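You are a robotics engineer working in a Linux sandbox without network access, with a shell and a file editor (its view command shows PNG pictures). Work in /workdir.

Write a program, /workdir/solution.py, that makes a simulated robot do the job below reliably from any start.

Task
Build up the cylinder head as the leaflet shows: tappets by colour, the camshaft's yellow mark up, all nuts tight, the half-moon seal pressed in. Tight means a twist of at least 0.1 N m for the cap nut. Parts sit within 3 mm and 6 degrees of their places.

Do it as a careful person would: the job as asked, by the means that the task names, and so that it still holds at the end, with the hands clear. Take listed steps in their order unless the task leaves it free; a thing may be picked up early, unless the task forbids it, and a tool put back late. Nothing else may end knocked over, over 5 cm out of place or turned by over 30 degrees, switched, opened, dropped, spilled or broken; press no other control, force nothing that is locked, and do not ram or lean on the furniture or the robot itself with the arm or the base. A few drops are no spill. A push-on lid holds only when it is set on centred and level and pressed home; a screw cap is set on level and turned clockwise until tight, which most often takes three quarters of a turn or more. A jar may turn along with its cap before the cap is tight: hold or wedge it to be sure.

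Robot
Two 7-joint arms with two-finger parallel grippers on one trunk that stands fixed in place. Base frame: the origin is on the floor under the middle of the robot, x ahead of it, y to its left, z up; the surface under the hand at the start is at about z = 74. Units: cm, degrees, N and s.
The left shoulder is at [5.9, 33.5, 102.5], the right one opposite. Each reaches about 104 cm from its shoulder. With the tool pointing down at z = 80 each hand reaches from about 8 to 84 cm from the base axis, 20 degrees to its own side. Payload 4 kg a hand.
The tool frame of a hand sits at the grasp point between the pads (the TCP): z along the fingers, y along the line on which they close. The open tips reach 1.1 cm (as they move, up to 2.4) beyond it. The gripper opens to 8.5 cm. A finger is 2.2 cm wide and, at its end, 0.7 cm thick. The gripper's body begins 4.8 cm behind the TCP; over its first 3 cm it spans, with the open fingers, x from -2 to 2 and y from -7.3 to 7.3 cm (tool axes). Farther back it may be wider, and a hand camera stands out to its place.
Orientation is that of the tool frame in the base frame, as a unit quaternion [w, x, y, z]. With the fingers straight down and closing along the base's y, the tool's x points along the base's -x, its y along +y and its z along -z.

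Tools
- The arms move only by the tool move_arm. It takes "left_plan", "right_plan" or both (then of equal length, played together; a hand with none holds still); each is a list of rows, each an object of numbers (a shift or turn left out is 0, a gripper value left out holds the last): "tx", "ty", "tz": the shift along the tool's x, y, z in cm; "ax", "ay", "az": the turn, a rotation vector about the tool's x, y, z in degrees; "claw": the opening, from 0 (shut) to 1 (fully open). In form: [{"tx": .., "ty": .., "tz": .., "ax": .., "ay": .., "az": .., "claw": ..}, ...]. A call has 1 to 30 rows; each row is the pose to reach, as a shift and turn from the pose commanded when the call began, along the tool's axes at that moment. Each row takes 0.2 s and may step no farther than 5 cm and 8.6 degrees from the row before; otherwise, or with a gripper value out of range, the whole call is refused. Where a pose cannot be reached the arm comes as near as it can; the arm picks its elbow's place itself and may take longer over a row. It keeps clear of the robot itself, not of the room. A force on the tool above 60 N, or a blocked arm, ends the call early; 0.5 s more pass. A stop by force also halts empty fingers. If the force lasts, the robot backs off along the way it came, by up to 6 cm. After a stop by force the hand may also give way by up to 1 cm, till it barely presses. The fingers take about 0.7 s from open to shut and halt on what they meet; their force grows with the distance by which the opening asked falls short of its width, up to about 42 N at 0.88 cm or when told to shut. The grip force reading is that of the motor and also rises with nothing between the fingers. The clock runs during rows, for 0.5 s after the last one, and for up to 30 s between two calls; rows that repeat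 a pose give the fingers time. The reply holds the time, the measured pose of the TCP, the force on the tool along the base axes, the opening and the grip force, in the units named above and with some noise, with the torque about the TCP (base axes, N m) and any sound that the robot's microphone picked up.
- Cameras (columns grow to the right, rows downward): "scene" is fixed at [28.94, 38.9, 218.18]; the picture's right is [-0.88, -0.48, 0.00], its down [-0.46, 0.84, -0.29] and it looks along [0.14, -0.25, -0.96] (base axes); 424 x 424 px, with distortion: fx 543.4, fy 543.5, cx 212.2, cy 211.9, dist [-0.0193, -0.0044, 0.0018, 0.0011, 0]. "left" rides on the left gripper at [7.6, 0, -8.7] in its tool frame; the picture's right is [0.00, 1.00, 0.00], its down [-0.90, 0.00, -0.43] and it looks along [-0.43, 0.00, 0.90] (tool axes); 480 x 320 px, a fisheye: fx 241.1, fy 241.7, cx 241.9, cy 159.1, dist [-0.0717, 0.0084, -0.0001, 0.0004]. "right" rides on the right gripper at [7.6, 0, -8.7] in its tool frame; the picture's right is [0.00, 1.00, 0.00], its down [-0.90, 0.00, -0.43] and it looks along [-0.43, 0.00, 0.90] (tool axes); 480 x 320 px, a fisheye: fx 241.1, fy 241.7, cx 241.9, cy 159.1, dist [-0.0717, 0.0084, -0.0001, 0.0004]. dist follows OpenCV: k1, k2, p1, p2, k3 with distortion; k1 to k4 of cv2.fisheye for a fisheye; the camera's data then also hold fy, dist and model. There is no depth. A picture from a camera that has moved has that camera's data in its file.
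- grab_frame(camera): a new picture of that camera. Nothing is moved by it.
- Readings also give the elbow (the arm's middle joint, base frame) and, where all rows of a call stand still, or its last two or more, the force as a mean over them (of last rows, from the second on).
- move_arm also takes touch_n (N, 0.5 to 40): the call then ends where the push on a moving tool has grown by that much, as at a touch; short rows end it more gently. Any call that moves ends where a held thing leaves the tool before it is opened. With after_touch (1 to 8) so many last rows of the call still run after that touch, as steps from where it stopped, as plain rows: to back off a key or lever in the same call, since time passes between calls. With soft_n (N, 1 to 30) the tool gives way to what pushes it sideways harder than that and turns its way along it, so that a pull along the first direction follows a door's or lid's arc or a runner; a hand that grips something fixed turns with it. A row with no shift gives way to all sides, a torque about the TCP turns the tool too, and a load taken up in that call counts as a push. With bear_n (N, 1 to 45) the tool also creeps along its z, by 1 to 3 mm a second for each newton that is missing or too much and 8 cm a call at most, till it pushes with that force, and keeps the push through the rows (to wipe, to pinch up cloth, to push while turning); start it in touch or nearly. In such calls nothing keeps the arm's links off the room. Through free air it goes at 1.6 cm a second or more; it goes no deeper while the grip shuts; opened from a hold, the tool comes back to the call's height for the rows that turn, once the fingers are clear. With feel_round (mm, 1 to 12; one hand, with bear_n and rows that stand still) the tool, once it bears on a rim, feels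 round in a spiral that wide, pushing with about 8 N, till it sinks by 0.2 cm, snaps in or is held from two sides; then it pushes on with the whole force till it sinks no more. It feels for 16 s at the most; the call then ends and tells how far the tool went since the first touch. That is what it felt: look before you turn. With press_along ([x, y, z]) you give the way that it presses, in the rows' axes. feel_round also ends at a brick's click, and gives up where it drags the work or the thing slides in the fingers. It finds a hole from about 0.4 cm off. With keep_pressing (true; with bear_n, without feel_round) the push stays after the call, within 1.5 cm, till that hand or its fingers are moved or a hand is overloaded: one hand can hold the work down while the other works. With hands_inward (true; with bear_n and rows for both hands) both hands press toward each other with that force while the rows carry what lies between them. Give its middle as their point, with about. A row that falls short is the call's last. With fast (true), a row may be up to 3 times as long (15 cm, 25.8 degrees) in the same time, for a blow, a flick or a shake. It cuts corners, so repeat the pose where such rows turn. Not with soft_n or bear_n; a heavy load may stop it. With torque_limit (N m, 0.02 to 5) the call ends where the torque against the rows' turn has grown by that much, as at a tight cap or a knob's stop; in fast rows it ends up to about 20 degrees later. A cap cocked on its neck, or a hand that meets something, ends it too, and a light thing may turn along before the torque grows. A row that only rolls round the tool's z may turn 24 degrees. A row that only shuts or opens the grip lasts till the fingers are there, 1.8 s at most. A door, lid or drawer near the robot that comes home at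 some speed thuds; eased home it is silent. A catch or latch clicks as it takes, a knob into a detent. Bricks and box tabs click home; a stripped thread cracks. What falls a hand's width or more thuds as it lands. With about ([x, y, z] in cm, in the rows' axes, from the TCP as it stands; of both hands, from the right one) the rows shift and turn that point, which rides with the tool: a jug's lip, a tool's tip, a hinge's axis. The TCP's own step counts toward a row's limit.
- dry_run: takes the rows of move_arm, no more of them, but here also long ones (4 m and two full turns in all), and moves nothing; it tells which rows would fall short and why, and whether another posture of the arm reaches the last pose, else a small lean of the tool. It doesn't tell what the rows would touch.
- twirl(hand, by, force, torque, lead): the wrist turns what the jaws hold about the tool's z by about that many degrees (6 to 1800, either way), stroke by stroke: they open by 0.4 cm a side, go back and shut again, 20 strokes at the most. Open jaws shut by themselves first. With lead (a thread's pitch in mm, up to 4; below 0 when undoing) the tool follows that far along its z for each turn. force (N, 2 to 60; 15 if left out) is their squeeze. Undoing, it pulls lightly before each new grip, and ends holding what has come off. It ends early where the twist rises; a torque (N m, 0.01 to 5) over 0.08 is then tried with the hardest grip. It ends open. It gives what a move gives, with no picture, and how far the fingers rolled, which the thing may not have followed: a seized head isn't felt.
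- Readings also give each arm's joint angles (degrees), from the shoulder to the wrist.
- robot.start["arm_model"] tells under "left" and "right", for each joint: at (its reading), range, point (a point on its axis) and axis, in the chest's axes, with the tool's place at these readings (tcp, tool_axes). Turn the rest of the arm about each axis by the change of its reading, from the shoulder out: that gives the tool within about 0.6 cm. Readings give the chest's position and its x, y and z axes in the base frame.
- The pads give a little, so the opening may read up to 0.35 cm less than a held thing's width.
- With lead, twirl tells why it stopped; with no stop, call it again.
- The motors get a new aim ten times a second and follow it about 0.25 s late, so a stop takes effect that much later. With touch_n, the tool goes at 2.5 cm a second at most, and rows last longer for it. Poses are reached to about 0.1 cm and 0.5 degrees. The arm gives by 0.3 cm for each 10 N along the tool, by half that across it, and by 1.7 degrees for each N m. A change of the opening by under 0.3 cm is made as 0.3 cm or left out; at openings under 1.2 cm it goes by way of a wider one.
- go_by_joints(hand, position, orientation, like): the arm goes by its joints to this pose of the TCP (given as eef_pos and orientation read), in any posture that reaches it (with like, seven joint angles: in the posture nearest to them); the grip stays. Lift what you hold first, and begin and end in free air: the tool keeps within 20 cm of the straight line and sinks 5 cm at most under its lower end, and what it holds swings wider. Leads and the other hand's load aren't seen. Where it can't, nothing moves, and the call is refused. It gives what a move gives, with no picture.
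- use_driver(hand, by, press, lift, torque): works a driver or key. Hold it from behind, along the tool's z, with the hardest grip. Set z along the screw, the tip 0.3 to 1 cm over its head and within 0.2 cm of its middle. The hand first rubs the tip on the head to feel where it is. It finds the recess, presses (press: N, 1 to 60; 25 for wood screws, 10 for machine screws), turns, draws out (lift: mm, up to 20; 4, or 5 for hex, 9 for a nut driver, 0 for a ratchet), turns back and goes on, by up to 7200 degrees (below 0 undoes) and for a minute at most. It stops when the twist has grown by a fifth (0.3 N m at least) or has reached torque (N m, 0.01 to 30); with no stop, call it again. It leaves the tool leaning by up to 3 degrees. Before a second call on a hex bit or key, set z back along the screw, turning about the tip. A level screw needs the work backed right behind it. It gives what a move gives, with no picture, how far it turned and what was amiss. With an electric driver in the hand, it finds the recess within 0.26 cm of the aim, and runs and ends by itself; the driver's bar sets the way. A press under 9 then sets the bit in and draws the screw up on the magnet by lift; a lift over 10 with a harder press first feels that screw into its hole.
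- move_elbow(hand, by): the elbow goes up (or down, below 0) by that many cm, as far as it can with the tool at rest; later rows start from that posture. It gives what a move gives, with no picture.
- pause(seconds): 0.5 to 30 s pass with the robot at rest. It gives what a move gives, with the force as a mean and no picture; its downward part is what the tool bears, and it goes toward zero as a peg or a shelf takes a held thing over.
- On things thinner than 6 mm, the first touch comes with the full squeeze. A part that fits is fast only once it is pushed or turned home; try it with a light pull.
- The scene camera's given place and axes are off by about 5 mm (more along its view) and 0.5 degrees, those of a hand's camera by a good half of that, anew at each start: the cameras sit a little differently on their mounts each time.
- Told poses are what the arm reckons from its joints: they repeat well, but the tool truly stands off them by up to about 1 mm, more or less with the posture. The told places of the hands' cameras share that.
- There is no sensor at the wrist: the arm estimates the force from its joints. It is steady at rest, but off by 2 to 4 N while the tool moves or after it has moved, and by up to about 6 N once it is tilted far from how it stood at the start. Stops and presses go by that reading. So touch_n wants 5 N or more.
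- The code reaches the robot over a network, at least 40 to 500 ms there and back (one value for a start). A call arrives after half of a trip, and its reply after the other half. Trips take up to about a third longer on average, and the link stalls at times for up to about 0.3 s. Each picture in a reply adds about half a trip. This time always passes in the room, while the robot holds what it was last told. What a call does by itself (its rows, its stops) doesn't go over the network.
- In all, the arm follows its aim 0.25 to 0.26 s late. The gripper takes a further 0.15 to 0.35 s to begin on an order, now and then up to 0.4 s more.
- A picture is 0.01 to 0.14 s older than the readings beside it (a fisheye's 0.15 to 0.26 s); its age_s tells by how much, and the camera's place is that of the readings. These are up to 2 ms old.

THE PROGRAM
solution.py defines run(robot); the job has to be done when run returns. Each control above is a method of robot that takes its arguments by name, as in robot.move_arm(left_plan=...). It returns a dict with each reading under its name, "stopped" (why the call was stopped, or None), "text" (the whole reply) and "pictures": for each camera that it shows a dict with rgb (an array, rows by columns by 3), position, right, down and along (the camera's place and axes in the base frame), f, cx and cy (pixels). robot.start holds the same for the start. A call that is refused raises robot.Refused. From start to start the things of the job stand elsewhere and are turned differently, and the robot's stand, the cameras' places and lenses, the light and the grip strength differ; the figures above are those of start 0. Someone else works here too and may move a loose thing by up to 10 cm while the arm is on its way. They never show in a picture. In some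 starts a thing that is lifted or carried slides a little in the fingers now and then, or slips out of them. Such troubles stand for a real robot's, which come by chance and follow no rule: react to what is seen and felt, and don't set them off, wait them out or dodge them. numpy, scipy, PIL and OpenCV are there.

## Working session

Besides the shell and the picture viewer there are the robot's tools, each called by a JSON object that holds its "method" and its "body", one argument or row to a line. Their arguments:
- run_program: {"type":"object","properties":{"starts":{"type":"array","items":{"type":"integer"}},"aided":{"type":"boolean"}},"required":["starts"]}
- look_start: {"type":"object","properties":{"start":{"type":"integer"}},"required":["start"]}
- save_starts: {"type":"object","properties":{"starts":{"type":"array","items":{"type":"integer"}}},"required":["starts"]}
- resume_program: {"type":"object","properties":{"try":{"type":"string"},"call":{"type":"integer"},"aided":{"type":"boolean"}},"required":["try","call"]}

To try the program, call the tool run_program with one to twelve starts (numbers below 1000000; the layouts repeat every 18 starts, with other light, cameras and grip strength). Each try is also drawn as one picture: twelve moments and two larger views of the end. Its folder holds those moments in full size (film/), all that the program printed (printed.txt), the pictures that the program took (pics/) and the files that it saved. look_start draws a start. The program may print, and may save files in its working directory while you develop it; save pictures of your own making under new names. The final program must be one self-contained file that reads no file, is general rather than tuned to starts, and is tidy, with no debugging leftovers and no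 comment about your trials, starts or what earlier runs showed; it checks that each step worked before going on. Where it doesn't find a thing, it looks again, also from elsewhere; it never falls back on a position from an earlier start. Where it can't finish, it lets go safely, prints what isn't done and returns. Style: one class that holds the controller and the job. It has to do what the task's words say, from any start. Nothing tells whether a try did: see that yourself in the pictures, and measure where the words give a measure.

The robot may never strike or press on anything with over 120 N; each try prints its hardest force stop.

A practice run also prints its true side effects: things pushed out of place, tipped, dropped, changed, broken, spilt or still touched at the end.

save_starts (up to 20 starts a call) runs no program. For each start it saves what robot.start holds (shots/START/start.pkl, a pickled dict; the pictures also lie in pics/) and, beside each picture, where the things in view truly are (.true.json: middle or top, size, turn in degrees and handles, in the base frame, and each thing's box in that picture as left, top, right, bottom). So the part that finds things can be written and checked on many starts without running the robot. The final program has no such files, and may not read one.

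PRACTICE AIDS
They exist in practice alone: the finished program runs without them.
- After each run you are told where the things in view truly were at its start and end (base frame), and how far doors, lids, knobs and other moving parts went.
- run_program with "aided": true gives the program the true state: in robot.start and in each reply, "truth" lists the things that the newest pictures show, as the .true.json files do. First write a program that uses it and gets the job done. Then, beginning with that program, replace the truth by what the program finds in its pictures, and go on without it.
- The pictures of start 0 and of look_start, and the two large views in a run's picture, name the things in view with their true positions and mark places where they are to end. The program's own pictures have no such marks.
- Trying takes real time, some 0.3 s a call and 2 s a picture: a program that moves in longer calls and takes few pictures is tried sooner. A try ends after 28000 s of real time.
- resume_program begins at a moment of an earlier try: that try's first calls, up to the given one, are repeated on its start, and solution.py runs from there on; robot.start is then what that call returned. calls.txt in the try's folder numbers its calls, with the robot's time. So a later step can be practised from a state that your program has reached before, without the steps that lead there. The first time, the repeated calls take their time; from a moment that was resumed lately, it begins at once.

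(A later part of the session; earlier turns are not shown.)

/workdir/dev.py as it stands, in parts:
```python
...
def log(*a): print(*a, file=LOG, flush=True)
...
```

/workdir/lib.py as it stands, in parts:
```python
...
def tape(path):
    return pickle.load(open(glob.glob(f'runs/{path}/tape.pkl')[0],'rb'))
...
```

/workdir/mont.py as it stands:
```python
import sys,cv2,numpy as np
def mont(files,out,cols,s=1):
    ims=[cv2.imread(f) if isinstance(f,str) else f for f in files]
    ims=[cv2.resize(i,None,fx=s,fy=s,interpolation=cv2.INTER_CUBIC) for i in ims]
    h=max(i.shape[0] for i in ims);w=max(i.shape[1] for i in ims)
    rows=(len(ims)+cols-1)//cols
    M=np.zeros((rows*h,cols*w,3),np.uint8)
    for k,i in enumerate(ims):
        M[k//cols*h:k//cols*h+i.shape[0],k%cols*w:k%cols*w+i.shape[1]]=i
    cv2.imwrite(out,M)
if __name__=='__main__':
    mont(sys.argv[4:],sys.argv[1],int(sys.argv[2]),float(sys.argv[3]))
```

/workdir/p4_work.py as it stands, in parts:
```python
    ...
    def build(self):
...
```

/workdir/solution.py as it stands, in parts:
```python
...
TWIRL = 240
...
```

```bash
                self.check_hold(view)
                place = self.seat_place(hand, seat, view)
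                note("off", self.held_part().point - place, turn_of(self.pose(hand)[1] @ axes.T))
                self.move(hand, tool_at(place, seat.entry + .25), axes)
                note("off", self.held_part().point - place, turn_of(self.pose(hand)[1] @ axes.T))
                self.feel(hand, tool_at(place, seat.rest - .35), axes, .2)
                note("in", self.held_part().point - at_height(place, seat.rest), self.reading[hand + "_force"])
                if self.held_part().point[2] < seat.rest + .2:
                    return
            note("blocked", self.held_part().point - place, self.reading[hand + "_force"])
            self.draw_back(hand, 1.)
        raise Mishap(f"the {seat.name} did not go into its place")

    def tighten(self, hand):
        """Runs the held nut down its stud till it is tight."""
        self.held = None
        start = self.pose(hand)[0][2]
        for _ in range(3):
            self.reading = self.robot.twirl(hand=hand, by=TWIRL, force=25, torque=.25, lead=1.25)
            note("twirl", self.reading["stopped"], self.pose(hand)[0][2] - start, heading_and_swing(self.pose(hand)[1])[1], self.opening(hand))
            if self.reading["stopped"] or TWIRL < 500:
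                return

    def press_seal(self, hand, seat):
        """Presses on the seal with the shut fingers till it snaps home."""
        axes = self.pose(hand)[1]
        home = self.seat_place(hand, seat) + tip_reach(0) * UP
        self.move(hand, home + 2.5 * UP, axes, opening=0.)
        self.set_jaws(hand, 0.)
        self.feel(hand, home - .2 * UP, axes, .2, 6.)
        note("seal touch", self.pose(hand)[0] - home)
        for force in (20, 30, 38, 45):
            self.play(hand, [self.pose(hand)] * 6, bear_n=force)
            note("seal", force, self.pose(hand)[0] - home, self.reading[hand + "_force"], self.reading.get("heard"))
            if "snap" in str(self.reading.get("heard")):
                break
        self.draw_back(hand, 1.)
        self.feel(hand, home - .5 * UP, axes, .15, 6.)
        note("seal touch", self.pose(hand)[0] - home)

    def fit(self, seat):
        self.fetch(seat)
        hand = self.held.hand
        self.insert(seat)
        if seat.kind == "nut":
            self.tighten(hand)
        else:
            self.let_go(.45 if seat.kind == "seal" else .7)
        self.draw_back(hand, 3.)
        view = self.look(hand)
        if seat.kind == "camshaft":
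            shaft = Record(kind="camshaft", point=self.seat_place(hand, seat), yaw=self.head_for[hand].yaw + 90, pitch=0., roll=0.)
            note("mark", fit_mark(self.look_at(hand, shaft.point + 11 * unit(shaft.yaw), 24), shaft))
        else:
            place = self.seat_place(hand, seat)
            seen = measure(view, Record(kind=seat.kind, point=place, yaw=self.head.yaw))
            note("seated", seen and seen.point - place, seen)
        if seat.kind == "seal":
            self.press_seal(hand, seat)

    def recover(self):
        """Brings the hands into a safe state after a mishap."""
        for hand in set(HANDS) - self.parked:
            if self.held is None:
                self.set_jaws(hand, min(self.opening(hand) + JAW_MARGIN, FULL_OPENING))
            if self.pose(hand)[0][2] < 88:
                self.draw_back(hand, HOVER)
        if self.held:
            self.set_down(HANDS)

    def build(self):
        self.survey()
        for step in self.steps:
            for seat in sorted(step, key=lambda seat: len(self.fitting_hands(seat))):
                for _ in range(4):
                    try:
                        self.fit(seat)
                        seat.done = True
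                        break
                    except Mishap as mishap:
                        print(f"{seat.name}: {mishap}")
                        self.recover()
        for hand in HANDS:
            self.park(hand)
EOF
python3 - <<'EOF'
s=open('/workdir/p1_geom.py').read()
s=s.replace("WRIST_TO_TCP = 30.95","UPPER_ARM, FOREARM, WRIST_TO_TCP = 42.1, 31.4, 30.95").replace("TRAVEL_Z = 95.","TRAVEL_Z, HOVER = 95., 11.")
s=s.replace('''def tip_reach(''','''def line(start, end, step, turn_step=8., spin=None):
    """Poses along a straight line; `spin` is the change of heading, where it isn't the shortest."""
    (heading, swing), (last_heading, last_swing) = heading_and_swing(start[1]), heading_and_swing(end[1])
    spin = wrap(last_heading - heading) if spin is None else spin
    angle = (abs(spin) + np.linalg.norm(last_swing - swing))
    count = int(np.ceil(max(np.linalg.norm(end[0] - start[0]) / step, angle / turn_step, 1e-6)))
    return [(start[0] + (end[0] - start[0]) * k, turn(swing + (last_swing - swing) * k) @ tool_axes(heading + spin * k))
            for k in np.arange(1, count + 1) / count]


def tip_reach(''')
s=s.replace('''

# ---------------------------------------------------------------- geometry
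''','''

def leaflet_steps():
    """The seats of each step, with the height of the part's point when it enters, when it rests and when it is home."""
    def seat(kind, name, u, v, entry, rest, home):
        return Record(kind=kind, name=name, u=u, v=v, entry=entry, rest=rest, z=home, done=False)

    return [[seat(colour, f"{colour} tappet in bore {k}", u, 0., 84.4, 82.7, 82.7) for k, (u, colour) in enumerate(BORES, 1)],
            [seat("camshaft", "camshaft", SHAFT_SEAT_U, 0., 86., RIM_Z, RIM_Z)],
            [seat("cap", f"bearing cap {k}", u, 0., 89.85, 86.2, 86.2) for k, u in enumerate(SADDLES, 1)],
            [seat("nut", f"nut {k}", u, v, 89.25, 88.4, 87.6) for k, (u, v) in enumerate(product(SADDLES, (-STUD_V, STUD_V)), 1)],
            [seat("seal", "half-moon seal", NOTCH_U, 0., 86., 85.2, 84.15)]]


# ---------------------------------------------------------------- geometry
''')
open('/workdir/p1_geom.py','w').write(s)
s=open('/workdir/p2b_parts.py').read()
s=s.replace('if kind == "mark":','if kind == "camshaft":')
s=s.replace('''    heights = np.arange(lowest, highest + .1, .25)
''','''    if len(sights) < 2:
        return []
    heights = np.arange(lowest, highest + .1, .25)
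''')
open('/workdir/p2b_parts.py','w').write(s)
s=open('/workdir/p3_robot.py').read()
s=s.replace("self.loose.remove(part)","self.forget(part)").replace("self.loose.remove(shaft)","self.forget(shaft)")
s=s.replace('''    def lies_free(''','''    def forget(self, part):
        self.loose = [other for other in self.loose if other is not part]

    def lies_free(''')
s=s.replace('''            guess.point = slide_to_height(view, seen.point - (.6 * UP if part.kind == "nut" else 0), guess.point[2] - (.6 if part.kind == "nut" else 0))
            guess.point[2] += .6 if part.kind == "nut" else 0
''','''            below_top = .6 if part.kind == "nut" else 0.
            guess.point = slide_to_height(view, seen.point, guess.point[2] - below_top) + below_top * UP
''')
open('/workdir/p3_robot.py','w').write(s)
s=open('/workdir/p4_work.py').read()
s=s.replace("self.loose.remove(part)","self.forget(part)")
open('/workdir/p4_work.py','w').write(s)
EOF
cat > dev.py <<'EOF'


# ======== dev only
import pickle, time, os, functools, traceback
LOG = None
def log(*a): print(*a, file=LOG, flush=True)
def note(*a): log('      #%d' % len(PX.log), *[fmt(x) for x in a])
class Proxy:
    def __init__(s, robot, tape=None, upto=None):
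        s.r = robot; s.log = []; s.tape = tape; s.upto = upto; s.t0 = time.time()
        s.start = tape[0] if tape else robot.start
        s.log.append(dict(s.start)); s.Refused = getattr(robot, 'Refused', RuntimeError); s.t = 0
    def __getattr__(s, name):
        def call(**kw):
            n = len(s.log)
            if s.tape and n <= s.upto:
                if n >= len(s.tape): raise EOFError('tape end')
                nm, k, out = s.tape[n]
                if nm != name: raise EOFError('tape diverged at %d: %s vs %s' % (n, nm, name))
            else:
                out = getattr(s.r, name)(**kw)
                out = {k: ({c: dict(p) for c, p in v.items()} if k == 'pictures' else v) for k, v in out.items()}
            s.log.append((name, kw, out)); s.t = out.get('t', s.t)
            st = out.get('stopped') or ''
            if (st and 'as much as was asked' not in st) or out.get('heard'): log('   !! call', n, name, st[:200], '| heard', out.get('heard'))
            extra = [l for l in out.get('text', '').split('\n') if l and not l.startswith(('left', 'right', 'chest', 't:', 'stopped', 'heard'))]
            if extra and name not in ('grab_frame', 'move_elbow'): log('   .. call', n, name, [e[:200] for e in extra])
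            return out
        return call
    def dump(s):
        pickle.dump(s.log, open('tape.pkl', 'wb'))
def fmt(x):
    if isinstance(x, np.ndarray): return str(np.round(x.astype(float), 2).tolist()).replace(', ', ',') if x.size <= 6 else 'arr'
    if isinstance(x, (float, np.floating)): return round(float(x), 2)
    if isinstance(x, Record):
        d = vars(x)
        if 'rgb' in d: return 'view'
        if 'entry' in d: return x.name
        if 'key' in d: return 'grip%s%s' % (str(x.key).replace(' ', ''), ' shift' if x.shift else '')
        return '{' + ' '.join('%s' % fmt(v) if k in ('kind', 'point', 'hand', 'part', 'grip') else '%s=%s' % (k, fmt(v)) for k, v in d.items() if k not in ('points', 'axes', 'failed')) + '}'
    if isinstance(x, (list, tuple)): return '[' + ','.join(str(fmt(v)) for v in x) + ']' if len(x) <= 7 else 'list%d' % len(x)
    return x
PX = None
def traced(f, name, skip, args=True):
    @functools.wraps(f)
    def g(*a, **k):
        n = len(PX.log)
        try: r = f(*a, **k)
        except Exception as e:
            log('[%d-%d t%d] %s %s RAISED %r' % (n, len(PX.log) - 1, PX.t, name, fmt(a[skip:]), e)); raise
        log(('[%d-%d t%d] %s %s -> %s' % (n, len(PX.log) - 1, PX.t, name, fmt(a[skip:]) if args else '', fmt(r)))[:330]); return r
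    return g
def trace(methods, funcs=''):
    for m in methods.split(): setattr(HeadBuilder, m, traced(getattr(HeadBuilder, m), m, 1))
    for m in funcs.split(): globals()[m] = traced(globals()[m], m, 9)
def dev_run(robot, tape=None, upto=None, main=None):
    global PX, LOG
    LOG = open('log.txt', 'w')
    PX = Proxy(robot, tape, upto)
    trace('approach pick choose_spot fit recover examine_shaft', 'fit_mount')
    old = HeadBuilder.list_parts
    def lp(s, v):
        old(s, v); log('parts', ' '.join(fmt(p) for p in s.loose))
    HeadBuilder.list_parts = lp
    j = HeadBuilder(PX)
    try: (main or HeadBuilder.build)(j)
    except Exception: log(traceback.format_exc()); print(traceback.format_exc()[-400:])
    finally:
        PX.dump(); log('real', time.time() - PX.t0, 'sim', PX.t)
EOF
cat > build.sh <<'EOF'
#!/bin/bash
# build.sh TWIRL [tape upto]
cd /workdir
cat p1_geom.py p2_vision.py p2b_parts.py p2c_shaft.py p2d_bench.py p3_robot.py p4_work.py dev.py > solution.py
echo "TWIRL = ${1:-1200}" >> solution.py
if [ -n "$2" ]; then echo "def run(robot): dev_run(robot, pickle.load(open('/workdir/runs/$2/tape.pkl','rb')), $3)" >> solution.py
else echo "def run(robot): dev_run(robot)" >> solution.py; fi
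python3 -c "import ast;ast.parse(open('solution.py').read())"
EOF
chmod +x build.sh; ./build.sh 240; python3 -m pyflakes solution.py 2>&1 | head
```

```text
python3.13: No module named pyflakes
```

{"method": "run_program", "body": {
  "starts": [0]
}}

```text
start 0: the program ran to its end; ended at 1277 s after 779 calls; force stops 0; side effects: none; picture: runs/010_start0/film.png
truly, at the start (base frame, cm): inlet tappet middle [77.0, 24.2, 75.3], turned -68.0 degrees; exhaust tappet middle [62.0, 33.3, 76.1], turned -105.0 degrees; inlet tappet middle [58.8, 14.3, 75.3], turned 28.0 degrees; exhaust tappet middle [68.2, 31.7, 76.1], turned -105.0 degrees; inlet tappet middle [70.3, 7.4, 75.3], turned -164.0 degrees; exhaust tappet middle [60.6, 28.0, 76.1], turned -105.0 degrees; camshaft middle [40.5, 2.0, 77.4], turned -105.0 degrees; bearing cap middle [58.6, -27.1, 75.0], turned -97.0 degrees; bearing cap middle [33.3, -43.0, 75.0], turned -132.0 degrees; bearing cap middle [68.8, -3.5, 75.0], turned -122.0 degrees; cap nut middle [48.8, -26.3, 74.7], turned 10.0 degrees; cap nut middle [45.1, -22.5, 74.7], turned -130.0 degrees; cap nut middle [38.0, -20.4, 74.7], turned -19.0 degrees; cap nut middle [32.1, -25.4, 74.7], turned -49.0 degrees; cap nut middle [44.8, -36.0, 74.7], turned 22.0 degrees; cap nut middle [36.2, -37.4, 74.7], turned 58.0 degrees
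truly, at the end (base frame, cm): inlet tappet middle [58.3, 6.8, 81.4], turned -169.0 degrees; inlet tappet middle [53.9, -10.2, 81.4], turned 97.0 degrees; camshaft middle [56.0, -2.1, 84.2], turned -105.0 degrees; bearing cap middle [55.5, -4.2, 85.2], turned -105.0 degrees; bearing cap middle [53.1, -12.8, 85.2], turned -104.0 degrees; bearing cap middle [68.8, -3.5, 75.0], turned -122.0 degrees; cap nut middle [48.8, -26.3, 74.7], turned 10.0 degrees; cap nut middle [45.1, -22.5, 74.7], turned -130.0 degrees; cap nut middle [60.1, 3.6, 87.6], turned 64.0 degrees; cap nut middle [32.1, -25.4, 74.7], turned -49.0 degrees; cap nut middle [55.2, 4.9, 87.6], turned -172.0 degrees; cap nut middle [62.9, -25.1, 74.7], turned 100.0 degrees; half-moon seal middle [51.8, -19.3, 83.9], turned 74.0 degrees
bearing cap 3: the cap is not seen between the fingers
bearing cap 3: the cap is not seen between the fingers
bearing cap 3: the cap is not seen between the fingers
bearing cap 3: the cap is not seen between the fingers
nut 2: the nut is not seen between the fingers
nut 2: the nut has shifted in the fingers
nut 2: the nut has shifted in the fingers
nut 2: the nut is not seen between the fingers
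nut 1: the nut is not seen between the fingers
nut 1: the nut is not seen between the fingers
nut 1: the nut is not seen between the fingers
nut 1: the nut is not seen between the fingers
nut 3: the nut is not seen between the fingers
nut 3: the nut is not seen between the fingers
nut 3: the nut is not seen between the fingers
nut 3: the nut is not seen between the fingers
nut 4: the nut has shifted in the fingers
nut 4: the nut has shifted in the fingers
nut 4: the nut is not seen between the fingers
nut 4: the nut has shifted in the fingers
```

```bash
cd /workdir
cut -c1-210 runs/010_start0/log.txt | head -105
```

```text
[40-39 t61] fit_mount [] -> [[0.19,-0.1,-0.13,-0.13,-0.07,-0.39],{origin=[55.43,-4.21,0.0] yaw=-14.79},0.17]
[77-76 t116] fit_mount [] -> [[0.11,-0.22,0.54,-0.2,0.24,0.08],{origin=[55.46,-4.21,0.0] yaw=-14.6},0.18]
parts {camshaft yaw=75.0 pitch=0.0 roll=0.0 [40.94,4.01,77.4] score=0.4} {nut [38.13,-20.27,75.4] yaw=147.37} {nut [44.94,-36.0,75.4] yaw=102.09} {nut [48.82,-26.42,75.4] yaw=-172.13} {nut [45.12,-22.41,75.4] y
[77-79 t128] approach [red tappet in bore 1] -> {left {red [62.05,33.36,77.4] yaw=159.55} grip(0,195,0) room=1.41 score=1.19 direct=True}
[80-88 t141] pick [{left {red [62.02,33.37,77.4] yaw=159.55} grip(0,195,0) room=1.41 score=1.19 direct=True}] -> None
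      #89 dots [0.0,0.0,0.0] 0.05
      #92 hold [0.01,0.02,0.0] 1.01 0.0
      #92 dots [-0.04,-0.03,0.0] 0.87
      #96 hold [0.01,0.01,0.0] 1.01 0.0
      #96 dots [-0.03,-0.01,0.0] 0.87
      #96 off [0.04,-0.04,2.13] [0.0,0.0,-0.19]
      #97 off [-0.02,0.05,1.96] [0.0,0.0,0.22]
      #98 in [0.05,0.02,-0.02] [-1.9,1.1,4.8]
      #102 dots [0.0,0.0,0.0] 0.05
      #102 seated [0.0,0.01,0.0] {[52.59,-15.23,82.7] yaw=-14.6 size=0.95}
[77-101 t164] fit [red tappet in bore 1] -> None
[102-104 t170] approach [blue tappet in bore 2] -> {left {blue [70.28,7.42,76.6] yaw=-170.67} grip(0,165,0) room=1.48 score=1.17 direct=True}
[105-113 t183] pick [{left {blue [70.26,7.43,76.6] yaw=-170.67} grip(0,165,0) room=1.48 score=1.17 direct=True}] -> None
      #114 dots [0.0,0.0,0.0] 0.05
      #117 hold [-0.0,0.02,0.0] 1.0 0.0
      #117 dots [-0.03,-0.01,0.0] 1.19
      #121 hold [-0.06,0.02,0.0] 1.0 0.0
      #121 dots [-0.02,0.01,0.0] 0.56
      #121 off [-0.03,-0.07,2.06] [0.0,0.0,0.06]
      #122 off [-0.09,0.03,1.92] [0.0,0.0,0.06]
      #123 in [0.06,-0.05,0.01] [-3.4,1.1,5.6]
      #127 dots [0.0,0.0,0.0] 0.05
      #127 seated [0.03,-0.05,0.0] {[53.92,-10.25,82.7] yaw=-14.6 size=1.0}
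[102-126 t205] fit [blue tappet in bore 2] -> None
[127-129 t211] approach [red tappet in bore 3] -> {left {red [60.63,28.03,77.4] yaw=136.41} grip(0,225,0) room=4.77 score=1.19 direct=True}
[130-138 t224] pick [{left {red [60.62,28.04,77.4] yaw=136.41} grip(0,225,0) room=4.77 score=1.19 direct=True}] -> None
      #139 dots [0.0,0.0,0.0] 0.05
      #142 hold [0.01,-0.02,0.0] 1.0 0.0
      #142 dots [-0.03,-0.02,0.0] 1.8
      #146 hold [0.02,-0.04,-0.0] 1.0 0.0
      #146 dots [-0.02,-0.01,0.0] 1.8
      #146 off [-0.07,0.0,2.16] [0.13,0.39,0.31]
      #147 off [0.01,-0.01,1.91] [-0.02,-0.16,-0.03]
      #148 in [-0.01,0.01,0.02] [-2.0,1.3,5.3]
      #152 dots [0.0,0.0,0.0] 0.05
      #152 seated [0.0,-0.04,0.0] {[54.81,-6.77,82.7] yaw=-14.6 size=0.95}
[127-151 t247] fit [red tappet in bore 3] -> None
[152-156 t257] approach [blue tappet in bore 4] -> {left {blue [58.8,14.3,76.6] yaw=76.74} grip(0,0,0) room=0.65 score=0.49 direct=True}
[157-165 t270] pick [{left {blue [58.77,14.3,76.6] yaw=76.74} grip(0,0,0) room=0.65 score=0.49 direct=True}] -> None
      #166 dots [0.0,0.0,0.0] 0.05
      #170 hold [-0.02,0.01,0.0] 1.0 0.0
      #170 dots [-0.02,-0.01,0.0] 1.49
      #174 hold [0.04,-0.02,0.0] 1.0 0.0
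      #174 dots [0.01,-0.03,0.0] 0.85
      #174 off [0.11,0.03,2.21] [-0.06,-0.48,-0.03]
      #175 off [-0.01,0.08,1.89] [-0.32,0.04,0.06]
      #176 in [-0.01,0.01,-0.0] [-1.0,1.1,4.3]
      #180 dots [0.0,0.0,0.0] 0.05
      #180 seated [-0.02,-0.04,0.0] {[56.09,-1.73,82.7] yaw=-14.6 size=1.0}
[152-179 t295] fit [blue tappet in bore 4] -> None
[180-183 t303] approach [red tappet in bore 5] -> {left {red [68.23,31.75,77.4] yaw=93.02} grip(0,270,0) room=6.71 score=1.19 direct=True}
[184-192 t316] pick [{left {red [68.22,31.75,77.4] yaw=93.02} grip(0,270,0) room=6.71 score=1.19 direct=True}] -> None
      #193 dots [0.0,0.0,0.0] 0.05
      #196 hold [-0.04,0.0,0.0] 1.01 0.0
      #196 dots [0.0,-0.02,0.0] 1.8
      #200 hold [-0.01,0.02,0.0] 1.0 0.0
      #200 dots [-0.0,-0.02,0.0] 1.8
      #200 off [-0.03,0.03,2.06] [0.09,0.07,0.06]
      #201 off [-0.05,0.04,1.93] [0.09,0.07,0.06]
      #202 in [0.06,-0.03,-0.01] [-2.4,2.1,6.1]
      #206 dots [0.0,0.0,0.0] 0.05
      #206 seated [0.04,-0.03,0.0] {[57.06,1.77,82.7] yaw=-14.6 size=0.95}
[180-205 t339] fit [red tappet in bore 5] -> None
[206-208 t345] approach [blue tappet in bore 6] -> {left {blue [77.06,24.29,76.6] yaw=132.59} grip(0,225,10) room=5.09 score=1.09 direct=False}
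[209-217 t358] pick [{left {blue [77.06,24.28,76.6] yaw=132.59} grip(0,225,10) room=5.09 score=1.09 direct=False}] -> None
[218-217 t358] choose_spot [{left {blue [77.06,24.28,76.6] yaw=132.59} grip(0,225,10) offset=[0.03,-0.03,1.39] size=1.0 twist=134.89 opening=2.96},[left,right]] -> {blue [73.0,41.0,76.6] yaw=141.37}
      #221 hold [0.01,0.02,0.0] 1.0 0.0
[226-228 t377] approach [blue tappet in bore 6] -> {left {blue [72.85,40.92,76.6] yaw=139.62} grip(0,225,0) room=4.11 score=1.2 direct=True}
[229-237 t390] pick [{left {blue [72.84,40.97,76.6] yaw=139.62} grip(0,225,0) room=4.11 score=1.2 direct=True}] -> None
      #238 dots [0.0,0.0,0.0] 0.05
      #241 hold [0.03,-0.03,-0.0] 1.0 0.0
      #241 dots [0.01,-0.01,0.0] 0.85
      #245 hold [0.03,-0.01,-0.0] 1.01 0.0
      #245 dots [0.01,-0.02,0.0] 0.85
      #245 off [0.05,0.02,2.13] [0.28,-0.36,0.22]
      #246 off [-0.03,0.02,1.95] [-0.05,0.25,0.22]
      #247 in [0.03,-0.0,-0.02] [-2.8,2.2,4.1]
      #251 dots [0.0,0.0,0.0] 0.05
      #251 seated [0.04,-0.04,0.0] {[58.37,6.79,82.7] yaw=-14.6 size=1.0}
[206-250 t412] fit [blue tappet in bore 6] -> None
[251-256 t421] examine_shaft [left,{camshaft yaw=75.59 pitch=0.0 roll=2.5 [41.12,4.17,77.4] score=0.4}] -> None
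[251-257 t425] approach [camshaft] -> {left {camshaft yaw=75.59 pitch=0.0 roll=2.5 [41.12,4.17,77.4] score=0.4} grip(0,180,0) room=3.12 score=1.09 direct=True}
[258-266 t439] pick [{left {camshaft yaw=75.59 pitch=0.0 roll=2.5 [41.1,4.17,77.4] score=0.4} grip(0,180,0) room=3.12 score=1.09 direct=True}] -> None
      #267 dots [0.0,0.0,0.0] 0.05
      #270 dots [-0.02,-0.0,0.0] 1.05
      #274 dots [-0.01,0.02,0.0] 0.81
      #274 off [0.04,0.09,2.25] [-0.07,0.09,-0.03]
      #275 off [0.02,-0.05,2.01] [-0.07,0.09,-0.03]
      #276 in [0.0,0.01,0.03] [-0.8,-0.1,-4.3]
      #280 dots [0.0,0.0,0.0] 0.05
      #283 mark {roll=-180.5 shift=0.6 score=0.4}
[251-282 t463] fit [camshaft] -> None
[283-287 t473] approach [bearing cap 1] -> {right {cap [33.29,-43.05,76.0] yaw=138.14} grip(1,180,-10) room=2.68 score=1.07 direct=False}
[288-296 t487] pick [{right {cap [33.29,-43.04,76.0] yaw=138.06} grip(1,180,-10) room=2.68 score=1.07 direct=False}] -> None
[297-296 t487] choose_spot [{right {cap [33.29,-43.04,76.0] yaw=138.06} grip(1,180,-10) offset=[-0.18,0.04,1.18] size=1.02 twist=180.04 opening=1.8},[left,right]] -> {cap [33.0,-49.0,76.0] yaw=-209.64}
      #300 hold [0.03,-0.01,-0.0] 1.01 -0.13
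[305-307 t506] approach [bearing cap 1] -> {right {cap [32.96,-48.85,76.0] yaw=150.15} grip(0,270,0) room=6.76 score=1.05 direct=True}
[308-316 t520] pick [{right {cap [32.99,-48.85,76.0] yaw=150.54} grip(0,270,0) room=6.76 score=1.05 direct=True}] -> None
      #317 dots [0.0,0.0,0.0] 0.05
      #320 hold [0.02,-0.03,-0.0] 1.0 -0.34
```

```bash
cd /workdir && cat > lg.sh <<'EOF'
#!/bin/bash
# lg.sh run from to
grep -v -e ' dots ' -e '\] pick .*-> None' /workdir/runs/$1/log.txt | sed -e 's/ score=[0-9.-]*//g' -e 's/ yaw=/ y/g' -e 's/   */  /' | sed -n "${2:-1},${3:-9999}p" | cut -c1-${4:-200}
EOF
chmod +x lg.sh; ./lg.sh 010_start0 76 200 | grep -v -e approach -e recover -e 'fit .*RAISED' | cut -c1-190 | awk 'NR<=36 || /twirl|seal|!!|\.\. call| in /'
```

```text
  #365 hold [0.03,-0.01,-0.0] 1.0 0.16
  #369 hold [-0.03,-0.0,-0.0] 1.0 0.02
  #369 off [0.01,0.06,4.07] [0.16,-0.02,0.34]
  #370 off [0.0,-0.08,3.81] [0.16,-0.02,-0.17]
  #371 in [0.04,0.02,-0.0] [0.3,2.1,1.6]
  #375 seated None None
[330-374 t616] fit [bearing cap 2] -> None
[378-385 t632] pick [{right {cap [68.8,-3.47,76.0] y148.3} grip(1,0,0) room=1.24 direct=False}] RAISED Mishap('the cap is not seen between the fingers')
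[391-398 t650] pick [{right {cap [68.84,-3.45,76.0] y148.37} grip(1,0,0) room=1.24 direct=False}] RAISED Mishap('the cap is not seen between the fingers')
[407-414 t678] pick [{right {cap [68.83,-3.39,76.0] y147.94} grip(1,0,0) room=1.24 direct=False}] RAISED Mishap('the cap is not seen between the fingers')
[421-428 t700] pick [{right {cap [68.85,-3.46,76.0] y148.18} grip(1,180,0) shift room=0.94 direct=False}] RAISED Mishap('the cap is not seen between the fingers')
[435-442 t723] pick [{right {nut [36.25,-37.47,75.4] y-27.82} grip(0,0,0) room=3.47 direct=True}] RAISED Mishap('the nut is not seen between the fingers')
[460-459 t750] choose_spot [{right {nut [44.84,-36.02,75.4] y-8.0} grip(0,0,0) offset=[0.03,0.03,1.52] size=0.92 twist=-0.55 opening=1.28},[left,right]] -> {nut [69.0,-11.0,75.4] y19.6}
  #463 hold [0.03,-0.01,0.0] 1.03 -8.81
[483-482 t788] choose_spot [{right {nut [69.05,-11.03,75.4] y21.28} grip(0,0,0) offset=[0.04,0.04,1.5] size=0.92 twist=-31.27 opening=1.32},[left,right]] -> {nut [69.0,-11.0,75.4] y19.6}
  #486 hold [0.0,0.01,-0.0] 1.02 24.85
[494-501 t818] pick [{right {nut [36.24,-37.5,75.4] y-23.41} grip(0,0,0) room=3.57 direct=True}] RAISED Mishap('the nut is not seen between the fingers')
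[507-514 t836] pick [{right {nut [36.2,-37.48,75.4] y-21.13} grip(0,0,0) room=3.57 direct=True}] RAISED Mishap('the nut is not seen between the fingers')
[520-527 t854] pick [{right {nut [36.18,-37.49,75.4] y-17.28} grip(0,0,0) room=3.52 direct=True}] RAISED Mishap('the nut is not seen between the fingers')
[533-540 t872] pick [{right {nut [36.2,-37.5,75.4] y-14.33} grip(0,0,0) room=3.45 direct=True}] RAISED Mishap('the nut is not seen between the fingers')
[546-553 t890] pick [{right {nut [36.2,-37.46,75.4] y-12.71} grip(0,0,0) room=3.43 direct=True}] RAISED Mishap('the nut is not seen between the fingers')
[559-566 t909] pick [{right {nut [36.22,-37.48,75.4] y-11.94} grip(0,0,0) room=3.42 direct=True}] RAISED Mishap('the nut is not seen between the fingers')
[572-579 t927] pick [{right {nut [36.18,-37.49,75.4] y-9.28} grip(0,0,0) room=3.24 direct=True}] RAISED Mishap('the nut is not seen between the fingers')
[585-592 t945] pick [{right {nut [36.17,-37.5,75.4] y-7.81} grip(0,0,0) room=3.27 direct=True}] RAISED Mishap('the nut is not seen between the fingers')
[598-605 t963] pick [{right {nut [36.18,-37.41,75.4] y-5.79} grip(0,0,0) room=3.15 direct=True}] RAISED Mishap('the nut is not seen between the fingers')
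[623-622 t989] choose_spot [{right {nut [36.2,-37.48,75.4] y-2.6} grip(0,0,0) offset=[-0.1,0.05,1.52] size=0.92 twist=29.72 opening=1.32},[left,right]] -> {nut [63.0,-25.0,75.4] y8.46}
  #626 hold [0.0,-0.01,-0.0] 0.99 4.25
[647-646 t1029] choose_spot [{right {nut [69.06,-11.0,75.4] y23.26} grip(0,0,0) offset=[0.03,0.06,1.51] size=0.93 twist=-32.67 opening=1.32},[left,right]] -> {nut [69.0,-11.0,75.4] y19.6}
  #650 hold [-0.04,-0.02,0.0] 1.01 29.64
[659-666 t1061] pick [{right {nut [68.99,-11.0,75.4] y22.74} grip(0,0,0) room=1.94 direct=True}] RAISED Mishap('the nut is not seen between the fingers')
[684-683 t1086] choose_spot [{right {nut [69.0,-11.07,75.4] y24.58} grip(0,0,0) offset=[-0.02,0.07,1.49] size=0.92 twist=-29.78 opening=1.28},[left,right]] -> {nut [69.0,-11.0,75.4] y19.6}
  #687 hold [0.03,-0.03,0.0] 1.03 21.78
  #708 hold [0.01,0.02,0.0] 1.03 -19.12
  #712 hold [-0.01,0.0,-0.0] 1.02 15.72
  #712 off [0.0,0.03,2.07] [0.18,-0.18,-0.26]
  #713 off [-0.0,-0.02,1.88] [-0.47,-0.04,-0.26]
  #714 in [-0.01,-0.01,-0.03] [-0.4,2.2,5.7]
  .. call 714 twirl ['fingers rolled: 240.0', 'strokes: 3']
  #715 twirl None -0.07 [0.36,0.05,-0.0] 2.0
  #741 in [0.09,-0.02,-0.04] [1.4,-0.1,6.4]
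  .. call 741 twirl ['fingers rolled: 240.0', 'strokes: 3']
  #742 twirl None -0.09 [0.17,-0.27,0.0] 2.0
  #766 in [-0.02,0.05,0.15] [2.2,0.9,-0.5]
  #773 seal touch [0.03,0.01,0.84]
  #774 seal 20 [0.06,0.0,0.8] [-3.0,0.0,20.2] None
  #775 seal 30 [0.03,-0.05,0.65] [-5.6,-1.9,30.0] None
  #776 seal 38 [0.02,-0.05,0.65] [-7.8,-2.8,37.4] None
  #777 seal 45 [0.01,-0.05,0.64] [-10.0,-3.6,44.9] None
```

```bash
cd /workdir && cat > pics.py <<'EOF'
# pics.py run cols scale crop n n n ...   (pictures at or just before tape call n)
import sys,pickle,cv2,numpy as np
from mont import mont
T=pickle.load(open(f'runs/{sys.argv[1]}/tape.pkl','rb')); ims=[]
crop={'all':(0,320,0,480),'mid':(110,290,140,344),'wide':(40,300,90,394),'tight':(160,270,180,304)}[sys.argv[4]]
for n in map(int,sys.argv[5:]):
    n=min(n,len(T)-1)
    while T[n][0]!='grab_frame': n-=1
    im=np.ascontiguousarray(T[n][2]['pictures'][T[n][1]['camera']]['rgb'][crop[0]:crop[1],crop[2]:crop[3],::-1]); s=float(sys.argv[3])
    im=cv2.resize(im,None,fx=s,fy=s,interpolation=cv2.INTER_CUBIC); cv2.putText(im,str(n),(3,14),0,.5,(0,255,0)); ims.append(im)
mont(ims,'v/m.png',int(sys.argv[2]),1)
EOF
python3 pics.py 010_start0 4 2 mid 375 385 442 456 463 708 741 745 760 766 770 283; grep -n "#77[0-9]" runs/010_start0/log.txt | cut -c1-150
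```

```text
267:      #770 dots [0.0,0.0,0.0] 0.05
268:      #770 seated [-0.13,0.14,0.0] {[51.32,-19.15,84.15] yaw=-18.99 size=1.08}
269:      #770 dots [0.0,0.0,0.0] 0.05
270:      #773 seal touch [0.03,0.01,0.84]
271:      #774 seal 20 [0.06,0.0,0.8] [-3.0,0.0,20.2] None
272:      #775 seal 30 [0.03,-0.05,0.65] [-5.6,-1.9,30.0] None
273:      #776 seal 38 [0.02,-0.05,0.65] [-7.8,-2.8,37.4] None
274:      #777 seal 45 [0.01,-0.05,0.64] [-10.0,-3.6,44.9] None
275:      #779 seal touch [0.05,-0.04,0.68]
```

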